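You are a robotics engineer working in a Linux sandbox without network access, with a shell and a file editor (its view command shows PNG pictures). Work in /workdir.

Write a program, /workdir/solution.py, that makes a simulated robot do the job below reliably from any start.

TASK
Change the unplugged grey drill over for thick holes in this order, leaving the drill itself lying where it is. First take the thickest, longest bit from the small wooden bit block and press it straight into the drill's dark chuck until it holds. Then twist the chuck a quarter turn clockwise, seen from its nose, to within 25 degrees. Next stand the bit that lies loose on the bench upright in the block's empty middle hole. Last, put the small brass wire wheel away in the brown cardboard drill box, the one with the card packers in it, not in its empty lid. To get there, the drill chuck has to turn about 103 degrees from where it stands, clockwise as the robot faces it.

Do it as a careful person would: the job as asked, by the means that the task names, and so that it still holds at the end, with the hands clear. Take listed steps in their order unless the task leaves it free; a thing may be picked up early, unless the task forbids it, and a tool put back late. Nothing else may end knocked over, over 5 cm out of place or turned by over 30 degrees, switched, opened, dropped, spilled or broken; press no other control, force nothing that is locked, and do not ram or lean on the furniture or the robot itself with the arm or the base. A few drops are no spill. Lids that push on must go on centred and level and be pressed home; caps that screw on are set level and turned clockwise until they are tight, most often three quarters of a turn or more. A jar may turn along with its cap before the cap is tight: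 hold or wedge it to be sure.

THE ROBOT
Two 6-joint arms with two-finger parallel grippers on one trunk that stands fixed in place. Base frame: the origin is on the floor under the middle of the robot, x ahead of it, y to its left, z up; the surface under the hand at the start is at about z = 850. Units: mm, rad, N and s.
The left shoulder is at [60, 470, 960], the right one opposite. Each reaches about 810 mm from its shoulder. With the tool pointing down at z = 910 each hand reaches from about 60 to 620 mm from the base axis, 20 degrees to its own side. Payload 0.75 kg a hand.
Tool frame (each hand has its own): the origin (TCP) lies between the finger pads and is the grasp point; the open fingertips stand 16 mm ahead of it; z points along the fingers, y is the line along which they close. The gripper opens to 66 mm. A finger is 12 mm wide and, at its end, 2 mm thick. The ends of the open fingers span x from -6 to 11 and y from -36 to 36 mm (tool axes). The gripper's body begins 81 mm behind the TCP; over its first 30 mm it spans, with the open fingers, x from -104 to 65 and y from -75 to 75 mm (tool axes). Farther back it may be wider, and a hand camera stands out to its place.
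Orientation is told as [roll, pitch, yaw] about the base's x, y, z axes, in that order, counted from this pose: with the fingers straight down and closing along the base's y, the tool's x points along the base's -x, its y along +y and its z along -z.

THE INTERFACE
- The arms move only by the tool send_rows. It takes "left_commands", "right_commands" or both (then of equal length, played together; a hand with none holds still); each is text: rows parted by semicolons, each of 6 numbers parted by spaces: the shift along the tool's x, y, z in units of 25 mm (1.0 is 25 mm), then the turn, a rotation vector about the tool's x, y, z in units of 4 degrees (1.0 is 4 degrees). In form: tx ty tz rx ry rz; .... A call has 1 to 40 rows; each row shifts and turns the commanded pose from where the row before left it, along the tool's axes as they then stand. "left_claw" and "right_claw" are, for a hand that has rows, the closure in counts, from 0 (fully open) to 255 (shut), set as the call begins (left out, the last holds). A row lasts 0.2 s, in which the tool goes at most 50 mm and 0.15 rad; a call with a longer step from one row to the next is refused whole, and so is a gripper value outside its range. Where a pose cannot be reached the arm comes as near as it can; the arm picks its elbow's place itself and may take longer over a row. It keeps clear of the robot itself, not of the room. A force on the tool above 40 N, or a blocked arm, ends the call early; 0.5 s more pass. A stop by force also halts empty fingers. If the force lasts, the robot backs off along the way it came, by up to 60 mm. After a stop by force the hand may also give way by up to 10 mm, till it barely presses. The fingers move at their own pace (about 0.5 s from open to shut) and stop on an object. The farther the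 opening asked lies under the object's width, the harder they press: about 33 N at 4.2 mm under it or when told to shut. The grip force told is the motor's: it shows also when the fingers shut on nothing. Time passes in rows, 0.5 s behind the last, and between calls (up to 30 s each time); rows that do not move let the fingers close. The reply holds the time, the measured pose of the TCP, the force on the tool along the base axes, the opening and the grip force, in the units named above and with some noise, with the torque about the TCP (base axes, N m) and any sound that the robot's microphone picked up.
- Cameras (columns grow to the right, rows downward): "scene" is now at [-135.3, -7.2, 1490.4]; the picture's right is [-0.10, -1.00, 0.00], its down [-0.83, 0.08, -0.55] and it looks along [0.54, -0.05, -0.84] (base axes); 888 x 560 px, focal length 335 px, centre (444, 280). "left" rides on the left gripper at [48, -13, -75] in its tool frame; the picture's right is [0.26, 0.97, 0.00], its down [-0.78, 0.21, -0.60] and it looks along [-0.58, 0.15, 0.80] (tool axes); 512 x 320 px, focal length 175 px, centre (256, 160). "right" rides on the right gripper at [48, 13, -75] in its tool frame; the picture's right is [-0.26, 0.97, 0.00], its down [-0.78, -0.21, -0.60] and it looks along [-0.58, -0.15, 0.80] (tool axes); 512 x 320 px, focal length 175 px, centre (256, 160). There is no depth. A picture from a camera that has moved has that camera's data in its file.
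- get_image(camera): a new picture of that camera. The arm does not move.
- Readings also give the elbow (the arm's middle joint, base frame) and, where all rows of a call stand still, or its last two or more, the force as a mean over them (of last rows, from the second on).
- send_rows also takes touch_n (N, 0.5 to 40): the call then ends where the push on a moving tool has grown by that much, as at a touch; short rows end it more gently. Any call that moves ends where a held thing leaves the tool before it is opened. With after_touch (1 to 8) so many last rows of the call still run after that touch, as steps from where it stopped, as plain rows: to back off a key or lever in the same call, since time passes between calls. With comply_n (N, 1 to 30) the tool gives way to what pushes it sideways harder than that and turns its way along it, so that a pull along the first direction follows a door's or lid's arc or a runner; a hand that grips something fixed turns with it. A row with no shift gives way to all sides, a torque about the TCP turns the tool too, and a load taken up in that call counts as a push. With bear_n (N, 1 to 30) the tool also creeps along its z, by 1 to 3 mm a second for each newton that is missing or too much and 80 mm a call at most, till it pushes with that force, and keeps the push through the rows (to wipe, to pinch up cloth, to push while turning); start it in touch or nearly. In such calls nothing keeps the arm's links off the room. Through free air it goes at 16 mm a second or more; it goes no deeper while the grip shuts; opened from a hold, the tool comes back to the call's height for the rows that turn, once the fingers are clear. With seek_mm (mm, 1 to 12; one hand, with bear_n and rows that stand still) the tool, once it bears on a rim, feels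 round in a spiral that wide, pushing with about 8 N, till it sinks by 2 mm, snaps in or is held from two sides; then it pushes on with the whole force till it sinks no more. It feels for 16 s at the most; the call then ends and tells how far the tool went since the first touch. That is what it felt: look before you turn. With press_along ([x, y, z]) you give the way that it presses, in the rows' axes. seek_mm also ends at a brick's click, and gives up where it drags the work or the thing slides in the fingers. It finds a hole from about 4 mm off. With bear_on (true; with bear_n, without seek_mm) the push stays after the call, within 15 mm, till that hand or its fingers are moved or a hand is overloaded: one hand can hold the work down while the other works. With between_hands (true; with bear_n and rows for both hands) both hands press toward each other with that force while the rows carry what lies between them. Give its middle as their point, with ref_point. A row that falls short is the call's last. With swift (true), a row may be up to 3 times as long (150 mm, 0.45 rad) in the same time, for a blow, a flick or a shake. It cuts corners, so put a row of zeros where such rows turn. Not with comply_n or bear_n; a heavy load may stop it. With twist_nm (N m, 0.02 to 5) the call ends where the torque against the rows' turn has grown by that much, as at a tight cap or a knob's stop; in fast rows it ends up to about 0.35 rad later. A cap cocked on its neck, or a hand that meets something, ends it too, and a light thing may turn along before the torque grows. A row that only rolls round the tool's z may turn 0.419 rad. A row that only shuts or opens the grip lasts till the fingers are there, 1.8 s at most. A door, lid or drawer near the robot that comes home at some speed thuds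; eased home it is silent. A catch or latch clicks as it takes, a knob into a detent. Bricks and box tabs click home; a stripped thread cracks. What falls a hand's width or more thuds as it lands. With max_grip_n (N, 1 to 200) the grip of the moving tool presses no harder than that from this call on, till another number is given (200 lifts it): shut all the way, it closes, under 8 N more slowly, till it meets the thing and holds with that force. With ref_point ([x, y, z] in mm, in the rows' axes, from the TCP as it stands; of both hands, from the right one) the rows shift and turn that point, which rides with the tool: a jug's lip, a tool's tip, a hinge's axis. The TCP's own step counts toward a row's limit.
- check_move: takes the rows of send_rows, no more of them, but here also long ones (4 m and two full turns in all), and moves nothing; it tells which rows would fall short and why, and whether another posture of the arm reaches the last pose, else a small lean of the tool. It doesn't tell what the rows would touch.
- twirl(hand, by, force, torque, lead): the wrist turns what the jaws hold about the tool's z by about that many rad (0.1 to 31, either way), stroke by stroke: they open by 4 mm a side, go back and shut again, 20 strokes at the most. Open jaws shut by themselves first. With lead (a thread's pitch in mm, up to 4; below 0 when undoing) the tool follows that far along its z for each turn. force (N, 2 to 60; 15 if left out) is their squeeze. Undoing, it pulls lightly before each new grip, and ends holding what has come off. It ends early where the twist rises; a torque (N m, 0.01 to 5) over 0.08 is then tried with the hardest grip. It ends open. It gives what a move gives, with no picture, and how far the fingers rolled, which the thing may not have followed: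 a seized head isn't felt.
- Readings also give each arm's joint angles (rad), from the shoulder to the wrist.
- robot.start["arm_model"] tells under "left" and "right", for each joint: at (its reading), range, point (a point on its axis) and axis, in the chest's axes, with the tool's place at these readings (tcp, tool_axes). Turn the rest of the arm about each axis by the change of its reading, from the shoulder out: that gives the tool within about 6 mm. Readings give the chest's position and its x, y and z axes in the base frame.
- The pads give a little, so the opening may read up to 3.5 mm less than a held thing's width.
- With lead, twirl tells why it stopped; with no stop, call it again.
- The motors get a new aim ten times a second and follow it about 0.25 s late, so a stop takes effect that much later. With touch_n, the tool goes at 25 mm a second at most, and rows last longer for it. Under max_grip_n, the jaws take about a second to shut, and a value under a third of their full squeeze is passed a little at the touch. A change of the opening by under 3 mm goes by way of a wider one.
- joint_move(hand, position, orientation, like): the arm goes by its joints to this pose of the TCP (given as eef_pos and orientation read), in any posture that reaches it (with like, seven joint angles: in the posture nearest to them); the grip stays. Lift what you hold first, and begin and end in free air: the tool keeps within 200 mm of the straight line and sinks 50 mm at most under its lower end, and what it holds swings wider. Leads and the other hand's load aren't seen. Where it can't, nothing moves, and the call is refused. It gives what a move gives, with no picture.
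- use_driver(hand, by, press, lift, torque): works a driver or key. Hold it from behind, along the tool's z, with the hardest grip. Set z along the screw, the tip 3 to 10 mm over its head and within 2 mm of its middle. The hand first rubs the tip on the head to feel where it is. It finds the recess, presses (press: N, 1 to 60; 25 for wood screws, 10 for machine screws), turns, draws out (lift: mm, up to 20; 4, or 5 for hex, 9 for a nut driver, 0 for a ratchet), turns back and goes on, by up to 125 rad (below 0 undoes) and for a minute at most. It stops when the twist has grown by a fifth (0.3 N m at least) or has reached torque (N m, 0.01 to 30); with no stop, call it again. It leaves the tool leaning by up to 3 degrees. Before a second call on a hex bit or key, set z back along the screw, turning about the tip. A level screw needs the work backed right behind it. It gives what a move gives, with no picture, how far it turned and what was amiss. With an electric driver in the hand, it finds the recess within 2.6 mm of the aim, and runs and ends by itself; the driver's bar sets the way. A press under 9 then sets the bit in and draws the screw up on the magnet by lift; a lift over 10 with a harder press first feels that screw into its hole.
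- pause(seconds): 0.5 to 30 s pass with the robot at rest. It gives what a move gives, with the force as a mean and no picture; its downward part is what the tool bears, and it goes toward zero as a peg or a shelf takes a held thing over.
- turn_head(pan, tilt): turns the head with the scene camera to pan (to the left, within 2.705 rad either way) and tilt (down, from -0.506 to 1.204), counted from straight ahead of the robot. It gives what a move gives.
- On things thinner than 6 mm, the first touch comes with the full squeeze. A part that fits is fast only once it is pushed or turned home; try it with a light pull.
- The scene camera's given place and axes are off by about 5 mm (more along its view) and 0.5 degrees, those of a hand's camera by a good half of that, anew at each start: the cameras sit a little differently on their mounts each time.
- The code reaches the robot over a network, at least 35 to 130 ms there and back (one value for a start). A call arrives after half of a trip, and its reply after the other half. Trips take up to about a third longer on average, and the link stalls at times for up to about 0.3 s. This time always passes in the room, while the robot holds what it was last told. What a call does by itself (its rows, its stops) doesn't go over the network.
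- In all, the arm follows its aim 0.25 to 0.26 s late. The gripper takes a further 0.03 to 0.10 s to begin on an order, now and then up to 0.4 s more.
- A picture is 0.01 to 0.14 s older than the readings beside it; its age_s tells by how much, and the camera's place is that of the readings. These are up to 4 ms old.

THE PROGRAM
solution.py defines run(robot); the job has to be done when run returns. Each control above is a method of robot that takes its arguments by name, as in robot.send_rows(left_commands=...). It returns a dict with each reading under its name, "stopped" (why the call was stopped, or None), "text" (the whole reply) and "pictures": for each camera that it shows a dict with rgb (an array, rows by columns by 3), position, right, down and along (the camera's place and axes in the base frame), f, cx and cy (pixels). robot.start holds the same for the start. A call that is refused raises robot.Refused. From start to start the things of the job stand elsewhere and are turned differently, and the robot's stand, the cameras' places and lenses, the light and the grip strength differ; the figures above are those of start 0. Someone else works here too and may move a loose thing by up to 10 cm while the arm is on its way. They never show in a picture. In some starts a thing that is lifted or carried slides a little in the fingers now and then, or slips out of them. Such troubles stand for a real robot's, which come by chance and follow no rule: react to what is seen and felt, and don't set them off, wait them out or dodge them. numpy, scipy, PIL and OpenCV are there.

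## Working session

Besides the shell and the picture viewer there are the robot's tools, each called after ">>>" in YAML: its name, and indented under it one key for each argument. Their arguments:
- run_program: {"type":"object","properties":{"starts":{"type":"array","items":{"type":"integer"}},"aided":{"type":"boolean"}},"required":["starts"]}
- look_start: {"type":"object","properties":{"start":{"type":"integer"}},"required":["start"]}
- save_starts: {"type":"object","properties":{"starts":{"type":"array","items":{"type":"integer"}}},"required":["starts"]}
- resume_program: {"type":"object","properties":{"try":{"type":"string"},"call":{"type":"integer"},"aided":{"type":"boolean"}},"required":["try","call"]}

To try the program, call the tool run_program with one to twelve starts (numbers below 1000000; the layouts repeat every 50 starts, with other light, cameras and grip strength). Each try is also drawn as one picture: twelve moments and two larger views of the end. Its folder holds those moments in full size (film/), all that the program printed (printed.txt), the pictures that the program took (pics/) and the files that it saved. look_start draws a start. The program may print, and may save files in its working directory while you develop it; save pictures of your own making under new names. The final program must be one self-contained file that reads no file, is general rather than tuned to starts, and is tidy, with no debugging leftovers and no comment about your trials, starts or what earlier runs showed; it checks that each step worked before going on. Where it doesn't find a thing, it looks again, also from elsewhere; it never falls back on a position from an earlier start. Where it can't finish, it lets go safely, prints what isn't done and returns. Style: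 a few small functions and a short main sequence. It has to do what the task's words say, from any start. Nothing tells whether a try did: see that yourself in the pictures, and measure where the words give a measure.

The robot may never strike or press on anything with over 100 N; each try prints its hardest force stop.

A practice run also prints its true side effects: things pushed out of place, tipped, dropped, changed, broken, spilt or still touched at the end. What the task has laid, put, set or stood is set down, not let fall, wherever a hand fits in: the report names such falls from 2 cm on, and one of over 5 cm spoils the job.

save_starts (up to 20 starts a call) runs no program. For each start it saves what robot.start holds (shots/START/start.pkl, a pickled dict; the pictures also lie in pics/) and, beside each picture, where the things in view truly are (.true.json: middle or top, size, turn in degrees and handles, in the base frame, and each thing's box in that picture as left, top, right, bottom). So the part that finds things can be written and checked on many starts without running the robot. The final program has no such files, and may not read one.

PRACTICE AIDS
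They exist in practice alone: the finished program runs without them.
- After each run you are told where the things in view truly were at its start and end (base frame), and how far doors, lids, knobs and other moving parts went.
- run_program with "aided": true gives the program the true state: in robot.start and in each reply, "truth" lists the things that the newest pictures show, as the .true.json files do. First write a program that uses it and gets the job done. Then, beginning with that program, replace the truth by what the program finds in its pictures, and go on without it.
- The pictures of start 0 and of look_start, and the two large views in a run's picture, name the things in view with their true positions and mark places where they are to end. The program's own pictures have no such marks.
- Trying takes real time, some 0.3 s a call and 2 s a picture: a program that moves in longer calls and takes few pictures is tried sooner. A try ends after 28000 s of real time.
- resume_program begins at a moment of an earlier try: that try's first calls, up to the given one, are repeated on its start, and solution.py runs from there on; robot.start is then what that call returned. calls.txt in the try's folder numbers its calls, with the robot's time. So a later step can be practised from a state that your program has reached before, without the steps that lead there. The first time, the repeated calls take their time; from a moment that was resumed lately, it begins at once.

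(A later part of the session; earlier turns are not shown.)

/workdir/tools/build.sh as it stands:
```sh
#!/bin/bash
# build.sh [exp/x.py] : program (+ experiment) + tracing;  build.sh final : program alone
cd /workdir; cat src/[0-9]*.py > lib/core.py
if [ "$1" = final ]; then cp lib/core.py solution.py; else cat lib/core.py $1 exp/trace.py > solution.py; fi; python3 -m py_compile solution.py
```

```bash
cd /workdir && cat src/50_job.py src/90_main.py
```

```text
# --------------------------------------------------------------------- job

PADS = np.array([2.7, 0, 4])  # the middle of the finger pads
FINGERTIPS = np.array([0.8, 0, 13])
HOLE_DEPTH, CHUCK_DEPTH = 22, 13
RUN_UP = 18  # the loose bit comes down this far beside its hole, so as to brush aside a cord that lies over it
TWIST = 90 * DEG
SEATS = {THICK_BIT: (DRILL, ahead(np.eye(4), CHUCK_DEPTH)), LOOSE_BIT: (BLOCK, ahead(REVERSED, HOLE_DEPTH))}


def bit_hold(point, slant, reach):
    """A bit through this point of the tool, its shank slanted from the fingers toward the camera."""
    shank = turn(Y, slant * DEG) @ Z
    return pose(axes_from(shank, -Z), point + reach * shank)


def take(room, arm, part, views, holds, width):
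    """Picks up a part by the best of these holds, each a cost and the part's pose in the tool frame."""
    opening, options = width + 16, []
    for cost, hold in holds:
        goal = room.places[part] @ inv(hold)
        options.append((cost, arm, [ahead(goal, -APPROACH), ahead(goal, -20), goal, shifted(goal, 40 * Z)], hold))
    _, way, hold = room.choose(options, opening, but=part)
    arm.grip(opening)
    room.travel(arm, way[0])
    if not room.confirm(part, [*views, room.look(arm)], (0.5, 0.5, 0.5, 0.01, 0.01, 0), FAINT):
        raise Trouble(f"the {part.name} is no longer where it was")
    goal = room.places[part] @ inv(hold)
    arm.move(ahead(goal, -6))
    arm.settle(goal, FINGERTIPS, 0.7, 6)
    if not width - 4 < arm.grip(0) < width:
        raise Trouble(f"the fingers missed the {part.name}")
    arm.held, arm.hold = part, pose(axes_from(hold[:3, 2], -Z), hold[:3, 3])
    del room.places[part]
    arm.move(shifted(arm.tool(), 40 * Z), 5)


def set_down(room, arm, spots, holder=None):
    """Lays down what the hand holds at the best of these spots, on the bench or in a holder."""
    part, opening, options = arm.held, min(arm.width + 18, 66), []
    points = np.concatenate(arm.hand(opening)[:2] + arm.load())
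    for spot, yaw, pitch, (_, axes, _) in product(spots, range(0, 360, 15), (0, 20, -20), part.rests[-2:]):
        goal = pose(turn(Z, yaw * DEG) @ turn(Y, pitch * DEG) @ axes, spot) @ inv(arm.hold)
        goal[2, 3] += spot[2] - apply(goal, points)[:, 2].min()
        tools = [shifted(goal, 100 * Z), shifted(goal, 50 * Z), goal, ahead(goal, -APPROACH)]
        options.append((abs(pitch - 5) / 10 + room.chance.random(), arm, tools))
    _, (above, _, goal, _) = room.choose(options, opening)
    room.travel(arm, above)
    if holder and not room.confirm(holder, [room.scene(), room.look(arm)], least=FAINT):
        raise Trouble(f"the {holder.name} is no longer where it was")
    arm.move(shifted(goal, 6 * Z))
    arm.settle(goal, PADS, 1, 3)
    if norm(arm.gap(goal, PADS)) > 18:
        raise Trouble(f"something is in the way of the {part.name}")
    room.places[part] = goal @ arm.hold
    arm.grip(opening)
    arm.withdraw()


def take_lying_bit(room, part):
    views = room.locate(part, room.right, 170, least=STARK)
    room.places[part] = right_way_round(part, room.places[part], views)
    holds = [(slant / 8, bit_hold(FINGERTIPS, slant, reach)) for slant, reach in ((50, 56), (50, 50), (60, 50), (70, 45))]
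    take(room, room.right, part, views, holds, 2 * part.radius)


def standing(bit, block, x, views):
    """How clearly a bit is seen to stand in the hole at this x of the block, and its pose."""
    place = fit(bit, ahead(block @ shifted(REVERSED, x * X), HOLE_DEPTH), views, (0.3, 0.3, 0.3, 0.02, 0.02, 0))
    return clearness(bit, place, views), place


def take_thick_bit(room):
    """Takes the thick bit from the block, at the other end from the thin one, or else from the bench."""
    views = room.locate(BLOCK, room.right, 230, 3)
    room.places[BLOCK] = max(room.places[BLOCK], ahead(room.places[BLOCK], 0, np.pi), key=lambda block:
                             standing(THICK_BIT, block, 42, views)[0] + standing(THIN_BIT, block, -42, views)[0])
    score, place = standing(THICK_BIT, room.places[BLOCK], 42, views)
    if score < FAINT:
        return take_lying_bit(room, THICK_BIT)
    room.places[THICK_BIT] = place
    room.map_cord()
    holds = [(cost, ahead(bit_hold(PADS, 50, reach), 0, spin * DEG))
             for reach, cost in ((55, 0), (70, 2), (85, 4)) for spin in range(0, 360, 10)]
    take(room, room.right, THICK_BIT, views, holds, 8)


def take_wheel(room, views):
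    """Takes the wheel by its shank if that points up, else by its rim, slanted so that it can be laid down."""
    spins = np.arange(0, 360, 20) * DEG
    if room.places[WHEEL][2, 2] < -0.5:
        holds = [(slant / 20, ahead(bit_hold(PADS, slant, 24), 0, spin)) for slant in (15, 35) for spin in spins]
        return take(room, room.left, WHEEL, views, holds, 6)
    holds = [(cost, pose(turn(Y, slant * DEG), PADS) @ ahead(REVERSED, 0, spin))
             for slant, cost in ((-60, 2), (-42, 0), (45, 0), (60, 2)) for spin in spins]
    take(room, room.left, WHEEL, views, holds, 50)


def in_box(room, part):
    return part in room.places and all(np.abs((inv(room.places[BOX]) @ room.places[part])[:2, 3]) < (100, 120))


def gauge(room, count):
    """Measures with both hands' cameras just how the bit sits in the right hand."""
    arm = room.right
    arm.relax()
    views, shank = [room.look(arm)], arm.tool() @ arm.hold
    axis, point = shank[:3, 2], shank[:3, 3]
    sight = axes_from(axis, views[0].place - point)[:, 0]
    views += room.inspect(room.left, point, 145, count, 2 * [sight, -sight] + 3 * [axis, -axis], (25, 40, 55))
    riding = [view.riding(arm) for view in views]
    for spread in (5, 2, 8, 0.04, 0.1, 0), (1, 1, 2, 0.02, 0.02, 0):
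        arm.hold = fit(arm.held, arm.hold, riding, spread)
    if clearness(arm.held, arm.hold, riding) < CLEAR:
        raise Trouble(f"the {arm.held.name} is not to be made out in the hand")


def check_seated(room, part):
    """Makes sure by sight that a bit sits at full depth in its holder."""
    holder, seat = SEATS[part]
    room.places[part] = room.places[holder] @ seat
    for _ in range(3):
        views = room.inspect(room.right, apply(room.places[part], -28 * Z), 190)
        if not room.confirm(holder, views):
            del room.places[part]
            views = room.locate(holder, room.right, 230)
        room.places[part] = room.places[holder] @ seat
        if room.confirm(part, views, (0.5, 0.5, 2, 0.025, 0.025, 0), FAINT):
            return
    room.seated.remove(part)
    raise Trouble(f"the {part.name} does not sit in the {holder.name}")


def at_mouth(arm, mouth, spin, depth, forward=4, lean=0, aside=0):
    """The tool pose for a bit that leans to the x side of a hole's mouth, by the leading point of its end."""
    leading = mouth @ pose(turn(Y, -lean * DEG), (forward, aside, depth))
    return leading @ pose(turn(Z, spin), -arm.held.radius * X) @ inv(arm.hold)


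def sight_mouth(room, slide=0):
    """Measures chuck and bit with both hands' cameras, and tells where the bit's end is in the chuck's axes."""
    arm = room.right
    views = [room.picture(arm), room.picture(room.left)]
    if not room.confirm(DRILL, views, (1.5, 4, 4, 0.02, 0.01, 0)):
        raise Trouble("the drill is no longer where it was")
    room.places[DRILL] = fit(NOSE, room.places[DRILL], views)
    arm.hold = fit(arm.held, arm.hold, [view.riding(arm) for view in views], (2, 1, slide, 0.015, 0.04, 0))
    return apply(inv(room.places[DRILL]) @ arm.tool(), arm.tip)


def find_mouth(room, roll):
    """Sets the edge of the leaning bit lightly into the chuck's mouth and draws it up till its end slips in."""
    arm, aside = room.right, 0
    for _ in range(3):
        sight_mouth(room, slide=4)
        chuck = room.places[DRILL]
        arm.move(at_mouth(arm, chuck, roll, -4, 3, 9, aside), 4)
        arm.settle(at_mouth(arm, chuck, roll, -1.5, 3, 9, aside), arm.tip, 0.5, 8)
        for depth, forward, sway in (3, 3.2, 0), (3.5, 4.5, 0), (4, 5.5, 1), (4.5, 5.5, -1), (5, 4.5, 0):
            goal = at_mouth(arm, chuck, roll, depth, forward, 9, aside + sway)
            arm.press(goal, arm.tip, 0.6 * chuck[:3, 2])
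        _, miss, depth = sight_mouth(room)
        if depth > 2.5:
            return depth
        aside = np.clip(aside - miss / 2, -1.5, 1.5)
        arm.move(shifted(arm.tool(), -8 * chuck[:3, 2]), 2)
    raise Trouble("the thick bit does not find the chuck's mouth")


def press_home(room, roll, depth):
    """Straightens the bit and presses it in, ever harder till it snaps, unless the drill gives way."""
    arm, start = room.right, room.places[DRILL]
    lean, force = 9, 1
    while "snap" not in room.sounds:
        chuck, lean = room.places[DRILL], max(lean - 3, 0)
        if force > 20 or not 1.5 < depth < CHUCK_DEPTH + 5 or (inv(start) @ chuck)[2, 3] > 6:
            raise Trouble("the thick bit does not go home in the chuck")
        arm.press(at_mouth(arm, chuck, roll, depth + 2, lean=lean), arm.tip, force * chuck[:3, 2])
        before, depth = depth, sight_mouth(room)[2]
        force += 1 if depth < before + 0.7 and not lean else 0.2


def is_fast(room):
    """Tells whether the bit stays in the chuck at a light pull."""
    arm = room.right
    arm.draw_out(10)
    room.locate(DRILL, room.left, 240)
    return norm(apply(inv(room.places[DRILL]) @ arm.tool(), arm.tip) - CHUCK_DEPTH * Z) < 5.5


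def insert_thick_bit(room):
    """Brings the bit in the right hand home in the chuck and lets go."""
    arm = room.right
    room.locate(DRILL, room.left, 240)
    if room.home is None:
        room.home = room.places[DRILL]
    keep_drill_in_place(room, room.left)
    room.park(room.left)
    stops = (-20, 6, 9), (3, 5, 9), (CHUCK_DEPTH,)
    _, way, roll = room.choose([((roll - 0.5) ** 2, arm, [at_mouth(arm, room.places[DRILL], roll, *stop) for stop in stops], roll)
                                for roll in np.arange(0, 50, 5) * DEG])
    room.travel(arm, way[0])
    gauge(room, 1)
    room.sounds = ""
    try:
        press_home(room, roll, find_mouth(room, roll))
    except Trouble:
        if "snap" not in room.sounds and not is_fast(room):
            raise
    room.seated.add(THICK_BIT)
    arm.grip(28)
    room.park(room.left)
    arm.withdraw()


def chuck_grip(drill, roll, lean, camera):
    """The fingers across the chuck, rolled clockwise from above, the camera behind (1) or before it (-1)."""
    axes = turn(Z, roll * DEG) @ turn(Y, lean * DEG) @ axes_from(-X, camera * Z)
    return drill @ pose(axes, 28 * Z - axes @ (PADS + 3 * Z))


def plan_stroke(room):
    """The grip on the chuck and the angle of the longest handy stroke toward the whole twist."""
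    rest, options = (TWIST - room.twisted) / DEG, []
    for strokes, first, lean, camera in product(range(1, max(round(rest / 25), 1) + 1), range(-40, 30, 5), (5, 18, 30), (1, -1)):
        last = first + rest / strokes
        if last < 60:
            grips = [chuck_grip(room.places[DRILL], roll, lean, camera) for roll in np.linspace(first, last, 3)]
            tools = [ahead(grips[0], -APPROACH), *grips, ahead(grips[-1], -APPROACH)]
            options.append((2 * strokes + abs(first + last) / 100, room.right, tools, (first, lean, camera), (last - first) * DEG))
    return room.choose(options, 46)[2:]


def twist_stroke(room):
    arm = room.right
    grip, angle = plan_stroke(room)
    arm.grip(46)
    room.travel(arm, ahead(chuck_grip(room.places[DRILL], *grip), -APPROACH))
    if not room.confirm(DRILL, [room.look(arm)], (0.3, 3, 3, 0.03, 0.003, 0)):
        return check_seated(room, THICK_BIT)
    drill = room.places[DRILL]
    arm.move(ahead(chuck_grip(drill, *grip), -3))
    arm.settle(chuck_grip(drill, *grip), PADS, 1.2, 4)
    if not 28 < arm.grip(0, 8) < 37:
        raise Trouble("the fingers missed the chuck")
    start = arm.tool()
    arc = np.array([about(drill[:3, 3], turn(drill[:3, 2], part)) @ start for part in span(0, angle, 0.05)[1:]])
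    try:
        arm.follow(arm.joints(arc))
    finally:
        room.twisted += rotvec(arm.tool() @ inv(start)) @ drill[:3, 2]
    arm.grip(46)
    arm.withdraw()


def footprint(drill):
    """The drill's middle and heading on the bench."""
    return pose(axes_from(Z, drill[:3, 2]), apply(drill, 135 * Z) * (1, 1, 0))


def body_grip(drill, roll, lean, camera):
    return ahead(chuck_grip(ahead(drill, 40), roll, lean, camera), 3)


def slide_drill(room, arm, goal):
    """Takes the drill by the front of its body and slides it along the bench to this footprint."""
    options = []
    for grip in product(range(-30, 31, 5), (5, 18, 30, 42), (1, -1)):
        tool = body_grip(room.places[DRILL], *grip)
        if arm.slack(arm.joints(goal @ inv(footprint(room.places[DRILL])) @ tool)) > 0:
            options.append((abs(grip[0]) / 10 + grip[1] / 30, arm, [ahead(tool, -APPROACH), tool], grip))
    _, (above, _), grip = room.choose(options, 66)
    arm.grip(66)
    room.travel(arm, above)
    if not room.confirm(DRILL, [room.look(arm)], (0.3, 3, 3, 0.03, 0.003, 0)):
        return
    tool = body_grip(room.places[DRILL], *grip)
    arm.move(ahead(tool, -25))
    arm.settle(ahead(tool, -22), PADS, 1, 4)
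    arm.move(tool, 4)
    if not 56 < arm.grip(0) < 65:
        raise Trouble("the fingers missed the drill")
    arm.move(goal @ inv(footprint(room.places[DRILL])) @ arm.tool(), 5)
    arm.relax()
    arm.grip(66)
    arm.withdraw()


def keep_drill_in_place(room, arm):
    """Slides the drill back if it has crept away on its cord. The hand overshoots, as the drill trails it."""
    for _ in range(2):
        now, home = footprint(room.places[DRILL]), footprint(room.home)
        shift, spin = (home - now)[:3, 3], rotvec(home @ inv(now))
        astray = max(norm(shift), 85 * norm(spin))
        if astray < 30:
            return
        room.park(room.other(arm))
        try:
            slide_drill(room, arm, pose(turn(spin, 15 / astray) @ home[:3, :3], home[:3, 3] + 15 / astray * shift))
        except OutOfReach:
            return print("The drill has crept to where it cannot be taken.")
        room.places[DRILL] = room.home
        room.locate(DRILL, arm, 240)
        if THICK_BIT in room.seated:
            check_seated(room, THICK_BIT)


def check_hold(arm, view):
    """Raises if the view shows that the bit has slid since it was gauged."""
    riding = view.riding(arm)
    now = fit(arm.held, arm.hold, [riding], (0.5, 1, 4, 0.015, 0.01, 0))
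    if norm(riding.project(now[:3, 3]) - riding.project(arm.tip)) > 3.5:
        raise Trouble(f"the {arm.held.name} has slid in the fingers")


def find_hole(room, corner, spin):
    """Dips the edge of the leaning bit into the middle hole and draws it to a corner; tells where the mouth is."""
    arm = room.right
    for aside in 0, 1.2, -1.2:
        mouth = ahead(REVERSED, 0, corner) @ pose(np.eye(3), aside * Y)
        arm.move(shifted(arm.tool(), 6 * Z))
        arm.move(at_mouth(arm, room.places[BLOCK] @ mouth, spin, -9, RUN_UP, 20))
        arm.settle(at_mouth(arm, room.places[BLOCK] @ mouth, spin, -6, RUN_UP, 20), arm.tip, 1.5, 4)
        view = room.look(arm)
        check_hold(arm, view)
        if not room.confirm(BLOCK, [view], (1.5, 1.5, 0.1, 0.001, 0.001, 0.02)):
            raise Trouble("the block is no longer where it was")
        mouth = room.places[BLOCK] @ mouth
        arm.settle(at_mouth(arm, mouth, spin, -5, 5, 20), arm.tip, 1.5, 2)
        arm.settle(at_mouth(arm, mouth, spin, -2, 1.5, 20), arm.tip, 0.6, 10)
        for depth, forward in (1.8, 1.5), (2.2, 3), (2.6, 5), (3, 6.5), (4.5, 6.5):
            arm.settle(at_mouth(arm, mouth, spin, depth, forward, 20), arm.tip, 0.8, 2)
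        if arm.gap(at_mouth(arm, mouth, spin, 3, 6.5, 20), arm.tip)[2] > 0:
            return mouth
    raise Trouble("the loose bit does not find the hole")


def ways_into_hole(room):
    """The bit should lean to a corner of the hole, away from the cord, and the way that the fingers hold it stiffly."""
    arm, cord = room.right, cKDTree(room.cord)
    for corner, spin in product(np.arange(0, 360, 15) * DEG, repeat=2):
        mouth = ahead(room.places[BLOCK] @ REVERSED, 0, corner)
        tools = [at_mouth(arm, mouth, spin, *stop) for stop in ((-35, RUN_UP, 20), (4, 6, 20), (HOLE_DEPTH - 3, 6.5))]
        leeway = cord.query(apply(mouth, span((RUN_UP, 0, -10), (RUN_UP, 0, -40), 5)))[0].min()
        cost = 5 * np.cos(2 * corner) ** 2 + 20 * np.exp(-leeway / 5) + 6 * abs(np.cos(spin))
        yield cost, arm, [*tools, ahead(tools[-1], -APPROACH)], corner, spin


def insert_loose_bit(room):
    """Brings the bit in the right hand to the bottom of the middle hole and lets go."""
    arm = room.right
    shown = [(z / 50, arm, [ahead(pose(LYING, (room.front + x, y, BENCH + z)), 0, 30 * DEG) @ inv(arm.hold)])
             for x, y, z in product((120, 160), (-200, -140, -80), (50, 90, 130))]
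    room.travel(arm, room.choose(shown)[1][0])
    gauge(room, 2)
    room.park(room.left)
    room.locate(BLOCK, arm, 230)
    _, tools, corner, spin = room.choose(ways_into_hole(room), 20)
    room.travel(arm, tools[0])
    mouth = find_hole(room, corner, spin)
    for depth in 9, HOLE_DEPTH - 3:
        goal = at_mouth(arm, mouth, spin, depth, 6.5)
        arm.move(goal, 6)
        arm.settle(goal, arm.tip, 2, 3)
        if arm.gap(goal, arm.tip)[2] < -4:
            raise Trouble("the loose bit does not sink into the hole")
    room.seated.add(LOOSE_BIT)
    arm.grip(20)
    arm.withdraw()


# ------------------------------------------------------------------- steps

def look_round(room):
    """look over the bench"""
    views = room.survey()
    for part in DRILL, BLOCK, LOOSE_BIT, WHEEL, BOX:
        room.search(part, views, candidates(part, views))
    room.map_clutter()
    room.map_cord()


def chuck_thick_bit(room):
    """press the thick bit into the chuck"""
    if THICK_BIT not in room.seated:
        if room.right.held is not THICK_BIT:
            take_thick_bit(room)
        insert_thick_bit(room)
    check_seated(room, THICK_BIT)
    keep_drill_in_place(room, room.right)


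def twist_chuck(room):
    """twist the chuck a quarter turn"""
    for _ in range(8):
        if room.twisted > TWIST - 6 * DEG:
            check_seated(room, THICK_BIT)
            return keep_drill_in_place(room, room.right)
        twist_stroke(room)
    raise Trouble("the chuck does not turn")


def stand_loose_bit(room):
    """stand the loose bit in the block's middle hole"""
    if LOOSE_BIT not in room.seated:
        if room.right.held is not LOOSE_BIT:
            take_lying_bit(room, LOOSE_BIT)
        insert_loose_bit(room)
    check_seated(room, LOOSE_BIT)
    room.park(room.right)


def box_wheel(room):
    """put the wire wheel in the drill box"""
    arm = room.left
    for _ in range(3):
        room.locate(BOX, arm, 280)
        if arm.held is not WHEEL:
            views = room.locate(WHEEL, arm, least=FAINT if in_box(room, WHEEL) else STARK)
            if in_box(room, WHEEL):
                return
            take_wheel(room, views)
        box = room.places[BOX]
        spots = [apply(box, (-np.sign(box[0, 0]) * x, y, -71)) for x in (28, 45) for y in (-30, 0, 30)]
        set_down(room, arm, spots, BOX)
    raise Trouble("the wire wheel does not stay in the box")


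def clear_hands(room):
    """get the hands clear"""
    for arm in room.arms:
        back_off(room, arm)
        if arm.held:
            set_down(room, arm, room.chance.choice(room.bare[room.bare[:, 0] > room.front + 100], 25))
        room.park(arm)


def back_off(room, arm):
    """Frees a hand from whatever it touches. What it still holds it keeps; what it lost is sought under it."""
    if arm.held and arm.width < 2:
        place, (height, axes, _) = arm.tool() @ arm.hold, arm.held.rests[-1]
        room.places[arm.held] = pose(turn(Z, np.arctan2(*place[1::-1, 2])) @ axes, (*place[:2, 3], BENCH + height))
        arm.grip(20)
    if arm.tool()[2, 3] > BENCH + 120:
        return
    if not arm.held:
        arm.grip(min(arm.width + 20, 66))
        arm.withdraw()
        return
    if arm.held in SEATS:
        arm.draw_out(20)
    arm.move(shifted(arm.tool(), 30 * Z))


def attempt(step, room, times=8):
    for count in range(times):
        try:
            for arm in room.arms if count else ():
                back_off(room, arm)
            step(room)
            room.before = room.scene()
            return True
        except Trouble as trouble:
            print(f"Trying to {step.__doc__}: {trouble}")
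    return False


def run(robot):
    room = Room(robot)
    steps = [look_round, chuck_thick_bit, twist_chuck, stand_loose_bit, box_wheel]
    while steps and attempt(steps[0], room):
        steps.pop(0)
    if not attempt(clear_hands, room):
        steps.append(clear_hands)
    print("Not done: " + "; ".join(step.__doc__ for step in steps) if steps else "The job is done.")
```

```bash
cd /workdir && cat src/30_parts.py src/40_room.py
```

```text
# ------------------------------------------------------------------- parts

OLIVE, LIGHT, STEELY, EDGY = range(4)
FAINT, CLEAR, STARK = 0.14, 0.22, 0.33  # grades of clearness: the less is known of a place, the more is asked
LYING, LEANING = axes_from(X, Z), axes_from(heading(0, 30 * DEG), Z)
REVERSED = pose(turn(X, np.pi), 0)


def clue(tint, start, end, reach):
    """Seen from above, there is more of this tint along a line than at some reach from it."""
    line = np.linspace(start, end, 6)
    return tint, line, line + reach


def ring_clue(tint, radius, other, squash=1.0, part=(0, 330)):
    ring = heading(np.linspace(*part, 12) * DEG)[:, :2] * (squash, 1)
    return tint, radius * ring, other * ring


class Part:
    """A thing to be found.

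    shapes: groups of convex pieces; the edge of each group shows in a picture.
    rests: the ways it can rest, each as height, axes and clues.
    spread: how far it may be shifted and turned, in its own axes, from where the clues put it.
    fluff: convex pieces that take up room but show no edge.
    veil: the radius of a disc at z = 0 that hides the edges behind it.
    """

    def __init__(self, name, shapes, rests, spread, fluff=(), veil=0):
        self.name, self.shapes, self.rests, self.spread, self.veil = name, shapes, rests, np.array(spread), veil
        self.points = np.concatenate([piece for shape in (*shapes, fluff) for piece in shape])
        self.middle = (self.points.min(axis=0) + self.points.max(axis=0)) / 2


def bit(name, radius, length):
    shank, flutes = lathe((0, 0.97 * radius), (-29, 0.97 * radius)), lathe((-29, 0.9 * radius), (3 - length, 0.9 * radius), (-length, 0.3))
    clues = [clue(STEELY, (-4, 0), (8 - length, 0), (0, side * (radius + 3))) for side in (1, -1)]
    clues += [clue(STEELY, (-6, -1), (-16, 1), (22, 0)), clue(STEELY, (6 - length, -1), (16 - length, 1), (-22, 0))]
    part = Part(name, [[shank, flutes]], [(radius, LYING, clues)], (0.3, 3, 4, 0.05, 0.003, 0))
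    part.radius, part.length = radius, length
    return part


def hole(x, side):
    return brick((x - side / 2, x + side / 2), (-side / 2, side / 2), (0, 0))


THICK_BIT, LOOSE_BIT, THIN_BIT = bit("thick bit", 4, 106), bit("loose bit", 3, 94), bit("thin bit", 2, 82)
CHUCK = [lathe((0, 8.7), (6.5, 8.7)), lathe((6.5, 12.1), (15.5, 12.1)), lathe((15.5, 16.7), (43, 16.3))]
DRILL = Part(
    "drill",
    [[*CHUCK, lathe((43, 15), (49, 26.3), (60, 29.7), (110, 34), (200, 34))]],
    [(30, LYING, [*(clue(OLIVE, (56, 22 * side), (150, 27 * side), (0, 16 * side)) for side in (1, -1)),
                  *(clue(STEELY, (6, 2 * side), (38, 10 * side), (0, 16 * side)) for side in (1, -1)),
                  clue(LIGHT, (52, -10), (52, 10), (-16, 0)), clue(STEELY, (195, 0), (190, 85), (45, 0))])],
    (6, 3, 6, 0.04, 0.07, 0))
NOSE = Part("chuck", [CHUCK, [lathe((0, 8.7), (0, 8.7))]], [], (1, 1, 1, 0.005, 0.005, 0))
BLOCK = Part(
    "bit block",
    [[brick((-60, 60), (-20, 20), (-30, 0), 6)], [brick((-60, 60), (-20, 20), (0, 0))], [hole(0, 7)],
     [lathe((0, 1.7), (60, 1.7)) - 42 * X]],
    [(30, np.eye(3), [*(clue(LIGHT, (-52, 14 * side), (52, 14 * side), (0, 16 * side)) for side in (1, -1)),
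                      *(clue(LIGHT, (54 * side, -14), (54 * side, 14), (16 * side, 0)) for side in (1, -1)),
                      clue(OLIVE, (-52, -10), (52, -10), (0, 50))])],
    (4, 4, 0.5, 0.003, 0.003, 0.05))
BRISTLES = [ring_clue(OLIVE, 19, 32, part=(0, 165)), ring_clue(OLIVE, 19, 32, part=(180, 345)),
            ring_clue(OLIVE, 19, 5), ring_clue(STEELY, 7, 32)]
WHEEL = Part(
    "wire wheel",
    [[lathe((5.5, 13.2), (5.5, 13.2))], [lathe((-5.5, 13.2), (-5.5, 13.2)), lathe((-5.5, 3), (-41.5, 3))]],
    [(41.5, np.eye(3), BRISTLES), (7, REVERSED[:3, :3], BRISTLES),
     (23.5, LEANING, [*(clue(OLIVE, (-4, 16 * side), (4, 20 * side), (0, 15 * side)) for side in (1, -1)),
                      *(clue(STEELY, (-21, 0), (-35, 0), (0, 12 * side)) for side in (1, -1)),
                      ring_clue(OLIVE, 19, 60, squash=0.5)])],
    (3, 3, 2, 0.04, 0.02, 0), [lathe((-2, 24), (2, 24))], veil=23)
WALLS = np.array([point for point in brick((-104, 104), (-124, 124), (-74, 0), 8)
                  if abs(point[0]) == 104 or abs(point[1]) == 124])
BOX = Part(
    "drill box",
    [[WALLS[WALLS[:, 2] == 0]], [WALLS]],
    [(74, np.eye(3), [*(clue(EDGY, (-90, 124 * side), (90, 124 * side), (0, -10 * side)) for side in (1, -1)),
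                      *(clue(EDGY, (104 * side, -110), (104 * side, 110), (-10 * side, 0)) for side in (1, -1))])],
    (3, 3, 1, 0.003, 0.003, 0.03), [brick((-104, 104), (-124, 124), (-74, -74))])


# ------------------------------------------------------------------ seeing

def chart(views, grid):
    """The tints at these points, from all views, the sharpest counting most."""
    total, weights = 0, 1e-6
    for view in views:
        pixels = view.project(grid)
        sharpness = view.f * (view.place - grid)[..., 2] / norm(view.place - grid) ** 2
        weight = (sample(view.free, pixels) * np.clip(sharpness, 0, 0.5) ** 2)[..., None]
        total, weights = total + weight * sample(view.tints, pixels), weights + weight
    return np.float32(total / weights)


def candidates(part, views, before=(), near=None, count=6):
    """The poses on the bench that best meet the part's clues, leaving out what was there before."""
    found, pad = [], 125
    low, high = ((200, -570), (740, 570)) if near is None else (near[:2] - 170, near[:2] + 170)
    xs, ys = (np.arange(first - 2 * pad, last + 2 * pad, 2) for first, last in zip(low, high))
    for height, axes, clues in part.rests:
        grid = np.stack(np.meshgrid(xs, ys, BENCH + height), axis=-1)[:, :, 0]
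        tints = (chart(views, grid) - chart(before, grid)).transpose(2, 0, 1).copy()
        grid = grid[pad:-pad, pad:-pad]
        windows = np.lib.stride_tricks.sliding_window_view(tints, grid.shape[:2], axis=(1, 2))
        for yaw in np.arange(0, 360, 4) * DEG:
            score = 1
            for tint, *lines in clues:
                more, less = np.int32(np.round(np.array(lines) @ turn(Z, yaw)[:2, :2].T / 2)) + pad
                contrast = sum(np.tanh(windows[tint, a[1], a[0]] - windows[tint, b[1], b[0]]) for a, b in zip(more, less))
                score = score * np.maximum(contrast / len(more), 0)
            best = np.unravel_index(score.argmax(), score.shape)
            found.append((score[best] ** (1 / len(clues)), pose(turn(Z, yaw) @ axes, grid[best])))
    kept = []
    for score, place in sorted(found, key=lambda entry: -entry[0]):
        if all(norm((place - other)[:3, 3]) > 25 or norm(rotvec(place @ inv(other))) > 2.5 for _, other in kept):
            kept.append((score, place))
    return kept[:count]


def tumbles(part, place, eye):
    """Other poses of a fallen part that look much like this one from afar."""
    if part is WHEEL:
        spot = place[:3, 3] + (eye - place[:3, 3]) * (BENCH + 23 - place[2, 3]) / (eye[2] - place[2, 3])
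        return pose(turn(Z, np.arange(0, 360, 15) * DEG) @ LEANING, spot)
    if part not in (THICK_BIT, LOOSE_BIT):
        return []
    ends = apply(place, [0 * Z, -part.length * Z])
    raised = [ends + (eye - ends) * (rise / (eye - ends)[:, 2])[:, None] for rise in product(range(0, 61, 12), repeat=2)]
    return [ahead(pose(axes_from(a - b, Z), (a + b) / 2), part.length / 2) for a, b in raised]


def outline(part, place, view):
    """Points of the part that make its edges in this view, and the edges' normals in the picture."""
    points, normals = [np.zeros((0, 3))], [np.zeros((0, 2))]
    for shape in part.shapes:
        rims = [rim(piece, place, view) for piece in shape]
        for own, (rim_points, rim_normals, _) in enumerate(rims):
            pixels, shown = view.project(apply(place, rim_points)), np.ones(len(rim_points), bool)
            for other, (_, _, sides) in enumerate(rims):
                shown &= other == own or (pixels @ sides[:, :2].T + sides[:, 2]).max(axis=1) > 0.3
            points.append(rim_points[shown])
            normals.append(rim_normals[shown])
    points, eye = np.concatenate(points), apply(inv(place), view.place)
    crossings = points + (eye - points) * points[:, 2:] / (points - eye)[:, 2:]
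    shown = (points[:, 2] * eye[2] > 0) | (norm(crossings) >= part.veil)
    return points[shown], np.concatenate(normals)[shown]


def rim(piece, place, view):
    """Points round a convex piece as the view has it, their normals, and the lines of its sides."""
    pixels = view.project(apply(place, piece))
    near = np.abs(pixels - view.lens[:2, 2]).max(axis=1) < 900
    if near.sum() < 4:
        return np.zeros((0, 3)), np.zeros((0, 2)), Z[None]
    corners = cv2.convexHull(np.float32(pixels[near]), returnPoints=False).ravel()
    corners = piece[near][[*corners, corners[0]]]
    pixels = view.project(apply(place, corners))
    lengths = norm(np.diff(pixels, axis=0)) + 1e-9
    normals = np.diff(pixels, axis=0)[:, ::-1] * (1, -1) / lengths[:, None]
    along = np.interp(np.arange(0.7, lengths.sum(), 2.5), [0, *lengths.cumsum()], np.arange(len(corners)))
    side = along.astype(int)
    points = corners[side] + (along - side)[:, None] * np.diff(corners, axis=0)[side]
    return points, normals[side], np.column_stack([normals, -(normals * pixels[1:]).sum(axis=1)])


def varied(place, change):
    return place @ pose(turn(change[..., 3:]), change[..., :3])


ACROSS = np.arange(-20, 20.1, 0.25)


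def profiles(part, place, view):
    """The picture's edge strength across each outline point, and how these points shift with the pose."""
    points, normals = outline(part, place, view)
    pixels = np.array([view.project(apply(other, points)) for other in varied(place, 1e-4 * np.eye(7, 6))])
    shifts = ((pixels[:6] - pixels[6]) * normals).sum(axis=-1).T / 1e-4
    lines = pixels[6][:, None] + ACROSS[:, None] * normals[:, None]
    if not len(lines):
        return np.zeros((0, len(ACROSS))), shifts
    sideways = normals[:, None, ::-1] * (1, -1)
    shades = sum(sample(view.shades, lines + step * sideways, cv2.INTER_CUBIC) for step in (-1.5, -0.5, 0.5, 1.5))
    free = sample(view.free, lines)
    slopes = ndimage.gaussian_filter1d(shades, 1.5, axis=1, order=1) * free[..., None]
    edges, reddening = norm(slopes), slopes[..., 1]
    outside = np.roll(ndimage.uniform_filter1d(edges, 12, axis=1), -11, axis=1)
    strength = (1.4 * edges + 0.6 * reddening) / (ndimage.gaussian_filter1d(edges, 6, axis=1) + 2 * outside + 0.6)
    shown = free[:, len(ACROSS) // 2] > 0.5
    return np.where(free > 0.5, strength - 0.35, 0)[shown], shifts[shown]


def climb(score, best, scatter):
    """The peak of a rugged score near best: by drawing ever closer tries, then along each axis."""
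    chance = np.random.default_rng(0)
    for _ in range(8):
        tries = chance.multivariate_normal(best, scatter, 300)
        steps = tries[np.argsort(-score(tries))[:25]] - best
        best, scatter = best + steps.mean(axis=0), 0.8 * steps.T @ steps / len(steps) + 0.2 * scatter
    for axis in np.eye(len(best)):
        tries = best + np.outer(np.linspace(-1.3, 1.3, 81) ** 3, axis)
        best = tries[score(tries).argmax()]
    return best


def fit(part, guess, views, spread=None):
    """The pose near the guess at which the part's outlines lie best on the edges in the views."""
    def score(tries):
        columns = np.clip((tries - change) * spread @ shifts.T * 4 + len(ACROSS) / 2, 0, len(ACROSS) - 1)
        return strength[np.arange(len(strength)), columns.astype(int)].sum(axis=1) - 0.5 * norm(tries) ** 2

    spread, change = part.spread if spread is None else np.array(spread), np.zeros(6)
    for softness, scatter in (8, 1), (3, 0.1), (1, 0.01):
        strength, shifts = map(np.concatenate, zip(*(profiles(part, varied(guess, change * spread), view) for view in views)))
        strength = ndimage.gaussian_filter1d(strength, softness, axis=1)
        change = climb(score, change, scatter * np.eye(6))
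    return varied(guess, change * spread)


def clearness(part, place, views):
    """How well the outlines lie on edges: near zero by chance, near one for a true pose."""
    strength = np.concatenate([profiles(part, place, view)[0][:, len(ACROSS) // 2] for view in views])
    return strength.sum() / (len(strength) + 5)


def right_way_round(part, place, views):
    """A bit's pose or its reverse: the one with the shank where the looks change less along the bit."""
    ends, unrest = (place, ahead(place, -part.length) @ REVERSED), np.zeros(2)
    for view in views:
        across = part.radius * unit(np.cross(place[:3, 2], place[:3, 3] - view.place))
        strips = [view.project(apply(end, span(-4 * Z, -26 * Z, 0.5)) + span(-across, across, 1)[:, None]) for end in ends]
        if all(sample(view.free, strip).min() > 0.5 for strip in strips):
            shades = np.array([sample(view.shades, strip) for strip in strips])
            unrest += norm(ndimage.gaussian_filter1d(shades, 4, axis=2, order=1)).mean(axis=(1, 2))
    if unrest.max() <= 1.2 * unrest.min():
        raise Trouble(f"the ends of the {part.name} cannot be told apart")
    return ends[unrest.argmin()]

# -------------------------------------------------------------------- room

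class Room(Rig):
    """What is known of the things on the bench, and how the hands get about among them."""

    PARK = (250, 450, 0, 0, 0)
    SURVEY = [(330, 400, 0, 20, 0), (460, 380, -60, 0, 20), (480, 230, -170, 20, 0), (390, 80, -150, 15, 0),
              (290, 200, -110, -15, -15), (280, 50, -30, -10, 0), (330, 250, 30, 0, -20)]
    SIGHT = axes_from(Z - 0.15 * X, X)  # where a hand's camera sees past its fingers

    def __init__(self, robot):
        super().__init__(robot)
        self.places, self.seated = {}, set()
        self.before = self.home = None  # the scene after the last step, and the drill's first place
        self.bare = self.clutter = self.cord = np.zeros((0, 3))
        self.front = self.twisted = 0
        self.chance = np.random.default_rng(0)

    def other(self, arm):
        return self.left if arm is self.right else self.right

    def high_pose(self, arm, x, y, yaw, pitch, roll):
        """A pose well above the bench, mirrored for the right arm."""
        side = 1 if arm is self.left else -1
        axes = Rotation.from_euler("xyz", [side * roll, pitch, side * yaw], degrees=True).as_matrix()
        return pose(axes @ Arm.FINGERS_DOWN, (x, side * y, BENCH + 225))

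    def obstacles(self, arm, but=None):
        other = self.other(arm)
        things = self.points_of(set(self.places) - {but})
        load = [apply(other.tool(), piece) for piece in other.load()]
        return cKDTree(np.concatenate([self.clutter, self.cord, *things, *load, *other.pieces(other.q, other.width)]))

    def clearances(self, pieces, tools, obstacles):
        """How far each piece of a hand is from the obstacles and the bench, at each of these poses."""
        result = []
        for piece in pieces:
            points = piece @ tools[:, :3, :3].transpose(0, 2, 1) + tools[:, None, :3, 3]
            bench = np.maximum(points[..., 2] - BENCH, self.front - points[..., 0])
            result.append(np.minimum(obstacles.query(points, distance_upper_bound=50)[0], bench).min(axis=1))
        return np.array(result)

    def choose(self, options, opening=None, but=None):
        """Of options (cost, arm, poses, ...) the one that is cheapest, with reach and clearance counted in."""
        obstacles = {arm: self.obstacles(arm, but) for arm in self.arms}
        ranked = []
        for cost, arm, tools, *rest in options:
            q = arm.joints(np.array(tools))
            slack = arm.slack(q).min()
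            if slack > 0.02 and np.abs(np.diff(q, axis=0)).max(initial=0) < 1:
                strain = 7 * max(1 - slack / 0.35, 0) ** 2 + 0.1 * norm(q[0] - arm.q)
                ranked.append((cost + strain, arm, np.array(tools), *rest))
        least, best = 150, None
        for cost, arm, tools, *rest in sorted(ranked, key=lambda option: option[0]):
            if cost < least:
                pieces = arm.hand(opening or arm.width) + arm.load()
                cost += 10 * np.exp(-self.clearances(pieces, tools, obstacles[arm]).min(axis=1) / 6).sum()
            if cost < least:
                least, best = cost, (arm, tools, *rest)
        if best is None:
            raise OutOfReach("no pose is both within reach and clear")
        return best

    def travel(self, arm, goal):
        """Goes to the goal by the joints, the shoulder raised on the way as needed; if stopped, a little way back."""
        obstacles, pieces = self.obstacles(arm), arm.hand(arm.width) + arm.load()
        start, end, up = arm.q, arm.joints(goal), -np.eye(6)[1]
        least, best = np.inf, None
        for first, last in sorted(product((0, 0.12, 0.25, 0.45), repeat=2), key=sum):
            path, cost = arm.path([start + first * up, end + last * up, end]), first + last
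            if cost < least:
                cost += 5 * np.exp(-self.clearances(pieces, arm.tool(path), obstacles).min(axis=0)[:-1] / 10).sum()
            if cost < least:
                least, best = cost, path
        try:
            arm.follow(best)
        except Trouble:
            arm.follow(np.array([start, *best[:norm(best - arm.q).argmin()]])[:-4:-1])
            raise

    def park(self, arm):
        self.travel(arm, self.high_pose(arm, *self.PARK))

    def survey(self):
        """Looks over the whole bench with all three cameras."""
        for arm in self.arms:
            self.park(arm)
            arm.relax()
        self.call("turn_head", pan=0, tilt=0.9)
        views = [self.scene()]
        for arm in self.arms:
            for stop in self.SURVEY:
                arm.follow(arm.path([arm.joints(self.high_pose(arm, *stop))]))
                views.append(self.look(arm))
            self.park(arm)
        if min(sum(view.arm is arm for view in self.views if view.matches) for arm in self.arms) < 4:
            raise Trouble("the bench's grain cannot be made out")
        self.bare = np.concatenate([view.hit(view.matches[0]) for view in self.views if view.matches])
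        self.front = np.percentile(self.bare[:, 0], 0.3) - 20
        return views

    def points_of(self, parts):
        return [apply(place, part.points) for part, place in self.places.items() if part in parts]

    def remoteness(self, points, parts=()):
        """How far the points are, seen from above, from bare bench or from these parts."""
        return cKDTree(np.concatenate([self.bare, *self.points_of(parts)])[:, :2]).query(points[:, :2])[0]

    def map_clutter(self):
        """Takes whatever is far from both bare bench and known things to be tall clutter."""
        cells = brick((self.front + 50, 900), (-850, 850), (BENCH, BENCH + 200), 25)
        unknown = cells[self.remoteness(cells, self.places) > 75]
        self.clutter = cells[cKDTree(unknown).query(cells)[0] < 45]

    def map_cord(self):
        """Finds the cells of space that look like cord from every side."""
        grid = np.float32(np.mgrid[200:800:5, -600:400:5, BENCH + 5:BENCH + 200:5].transpose(1, 2, 3, 0))
        thin = empty = 0
        for view in self.views:
            likeness = cv2.dilate(np.minimum(blur(view.tints[..., OLIVE], 0.7), view.tints[..., STEELY] + 0.3), None)
            narrow = likeness - cv2.morphologyEx(likeness, cv2.MORPH_OPEN, np.ones((17, 17)))
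            pixels = view.project(grid.reshape(len(grid), -1, 3))
            empty = empty + sample(view.free * np.clip(2.5 * (1 - likeness), 0, 1), pixels)
            thin = thin + sample(view.free * (narrow > 0.7), pixels)
        cord = ((thin > 2.5) & (empty < 0.95)).reshape(grid.shape[:3])
        strands = ndimage.label(ndimage.binary_dilation(cord), np.ones((3, 3, 3)))[0]
        cord = grid[cord & (np.bincount(strands[cord], minlength=strands.max() + 1) > 60)[strands]]
        things = cKDTree(np.concatenate([self.clutter, *self.points_of(self.places)]))
        self.cord = cord[(things.query(cord)[0] > 10) & (self.remoteness(cord, [DRILL]) < 60)]

    def inspect(self, arm, point, distance, count=2, taken=(), elevations=(50, 65, 80)):
        """Looks at a point from several sides, other than those already taken."""
        views, taken = [], list(taken)
        for _ in range(count):
            options = []
            for azimuth, elevation, spin in product(range(0, 360, 30), elevations, range(10, 360, 45)):
                side = heading(azimuth * DEG, elevation * DEG)
                axes = axes_from(-side, heading(spin * DEG)) @ self.SIGHT.T
                alike = sum(np.exp(-3 * norm(side - other) ** 2) for other in taken)
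                options.append((2 * alike + 0.2 * self.chance.random(), arm, [pose(axes, point + distance * side - axes @ arm.mount[:3, 3])]))
            self.travel(arm, self.choose(options)[1][0])
            views.append(self.look(arm))
            taken.append(unit(views[-1].place - point))
        return views

    def search(self, part, views, guesses, spread=None):
        """Notes the part at the place that these views show best, of guesses that come with a score."""
        self.places.pop(part, None)
        others = cKDTree(np.concatenate([self.clutter, *self.points_of(self.places)]))
        most = 0.45 * CLEAR
        for score, guess in guesses:
            points = apply(guess, part.points)
            shown = sum(sample(view.free, view.project(points[None])).mean() for view in views)
            if score > most and shown > 0.7 * len(views[:2]) and self.remoteness(points, [BOX]).min() < 40:
                place = fit(part, guess, views, spread)
                score *= clearness(part, place, views)
                if score > most and np.median(others.query(apply(place, part.points))[0]) > 3:
                    most, self.places[part] = score, place
        return part in self.places

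    def search_near(self, part, views):
        """Looks for the part round its last place, be it moved or fallen."""
        last = self.places[part]
        spot = apply(last, part.middle)
        if self.search(part, views, candidates(part, views, near=spot)) and self.confirm(part, views, least=STARK):
            return
        fallen = [(0.7, guess) for guess in tumbles(part, last, self.reference.place)]
        fallen += [(score, guess) for view in views for score, place in candidates(part, [view], near=spot)
                   for guess in tumbles(part, place, view.place)]
        self.search(part, views, fallen, (4, 4, 6, 0.07, 0.06, 0))

    def confirm(self, part, views, spread=None, least=CLEAR):
        """Refines the part's place, and tells whether the views, the last of them too, show it there."""
        place = fit(part, self.places[part], views, spread)
        seen = min(clearness(part, place, views), 1.5 * clearness(part, place, views[-1:])) > least
        if seen:
            self.places[part] = place
        return seen

    def locate(self, part, arm, distance=190, count=2, least=CLEAR):
        """Finds the part from close by: near where it was last, else where the scene has changed, else anywhere."""
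        for attempt in range(6):
            if attempt in (2, 4):
                views, before = ([self.overview()], [self.before]) if attempt == 2 else (self.survey(), [])
                self.search(part, views, candidates(part, views, before))
            if part not in self.places:
                continue
            try:
                views = self.inspect(arm, apply(self.places[part], part.middle), distance, count)
            except OutOfReach:
                del self.places[part]
                continue
            if self.confirm(part, views, least=least if attempt < 4 else CLEAR):
                return views
            if attempt % 2 == 0:
                self.search_near(part, views)
        raise Trouble(f"the {part.name} is nowhere to be seen")

    def overview(self):
        for arm in self.arms:
            self.park(arm)
        return self.scene()
```

```bash
cd /workdir && sed -i '1i import time' exp/e18.py && cat exp/trace.py && tools/build.sh exp/e18.py && (timeout 500 python3 tools/mock.py 025_start28; tail -20 /tmp/mock/out.txt)
```

```text
# ======================= dev tracing (not part of the program) =======================
import sys;sys.path.insert(0,'/workdir/lib')
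import devtrace
run=devtrace.install(globals())
[ 299   268 cpu  30 v131] press right [ 0. -0.  0.] at [349.3 -58.9 871.6] gap [-0.7  0.6 -0. ] F [0, 0, 0] thick [ 416 -315  911] -132.0 0
[ 300   269 cpu  30 v131] press right [ 0. -0.  0.] at [351.9 -61.4 873.2] gap [-0.6  0.5 -0.3] F [0, 0, 0] thick [ 416 -315  911] -132.0 0
[ 302   269 cpu  30 v133] fit#153 drill [348.4 -58.2 873.9] d [ 0.  0. -0.] c 0.98 [0.98 0.98] err [ 691.   -83.6 -555.7]
[ 302   269 cpu  30 v133] fit#154 chuck [348.4 -58.2 873.9] d [ 0.  0. -0.] c 0.98 [0.98 0.98] err [ 691.   -83.6 -555.7]
[ 302   269 cpu  30 v133] fit#155 thick bit [44.8  0.  39.4] d [0. 0. 0.] c 0.53 [0.53 0.53] err [-112.5  272.6  -27.3]
[ 302   269 cpu  30 v133] SIGHT [-1.1  1.7  4.3] drill [355 -66 874] 92.0 96 electric [485 -79 892] -21.0 9 trig -0.0
EP C 1 -2.4 -0.0 -2.8 | -2.4 0.3 0.8 | -1.1 1.7 4.3 => [-1.1  1.7  4.3] [ 0.  0. -0.]
[ 306   277 cpu  30 v135] fit#156 drill [348.4 -58.2 873.9] d [ 0.  0. -0.] c 0.98 [0.98 0.98] err [ 807.2  127.8 -338.8]
[ 306   277 cpu  30 v135] fit#157 chuck [348.4 -58.2 873.9] d [ 0.  0. -0.] c 0.98 [0.98 0.98] err [ 807.2  127.8 -338.8]
[ 306   277 cpu  30 v135] fit#158 thick bit [44.8  0.  39.4] d [0. 0. 0.] c 0.53 [0.53 0.53] err [-126.1  264.1  -46.1]
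[ 306   277 cpu  30 v135] SIGHT [-2.8 -2.2 -7.5] drill [355 -66 874] 92.0 96 electric [485 -79 892] -21.0 9 trig -0.0
[ 307   277 cpu  30 v135] settle right 1 [ 0.1 -0.1  0.2] drill [ 444 -284  865] -132.0 0
[ 308   278 cpu  30 v135] press right [ 0. -0.  0.] at [349.8 -56.5 873.3] gap [-0.6  1.   0.6] F [0, 0, 0] thick [ 416 -315  911] -132.0 0
[ 309   278 cpu  30 v135] press right [ 0. -0.  0.] at [352.7 -58.9 874.6] gap [-0.7  0.7 -0.3] F [0, 0, 0] thick [ 416 -315  911] -132.0 0
[ 311   278 cpu  30 v137] fit#159 drill [348.4 -58.2 873.9] d [ 0.  0. -0.] c 0.98 [0.98 0.98] err [ 819.9  112.8 -331.6]
[ 311   278 cpu  30 v137] fit#160 chuck [348.4 -58.2 873.9] d [ 0.  0. -0.] c 0.98 [0.98 0.98] err [ 819.9  112.8 -331.6]
[ 311   278 cpu  31 v137] fit#161 thick bit [44.8  0.  39.4] d [0. 0. 0.] c 0.53 [0.53 0.53] err [-115.9  259.6  -41.9]
[ 311   278 cpu  31 v137] SIGHT [ 0.2 -0.9  4.4] drill [355 -66 874] 92.0 96 electric [485 -79 892] -21.0 9 trig -0.0
EP D 1 -0.2 -2.9 -2.9 | -0.7 -2.1 0.7 | 0.2 -0.9 4.4 => [ 0.2 -0.9  4.4] [ 0.  0. -0.]
[ 312   280 cpu  31 v137] END real 24 s rss 375
```

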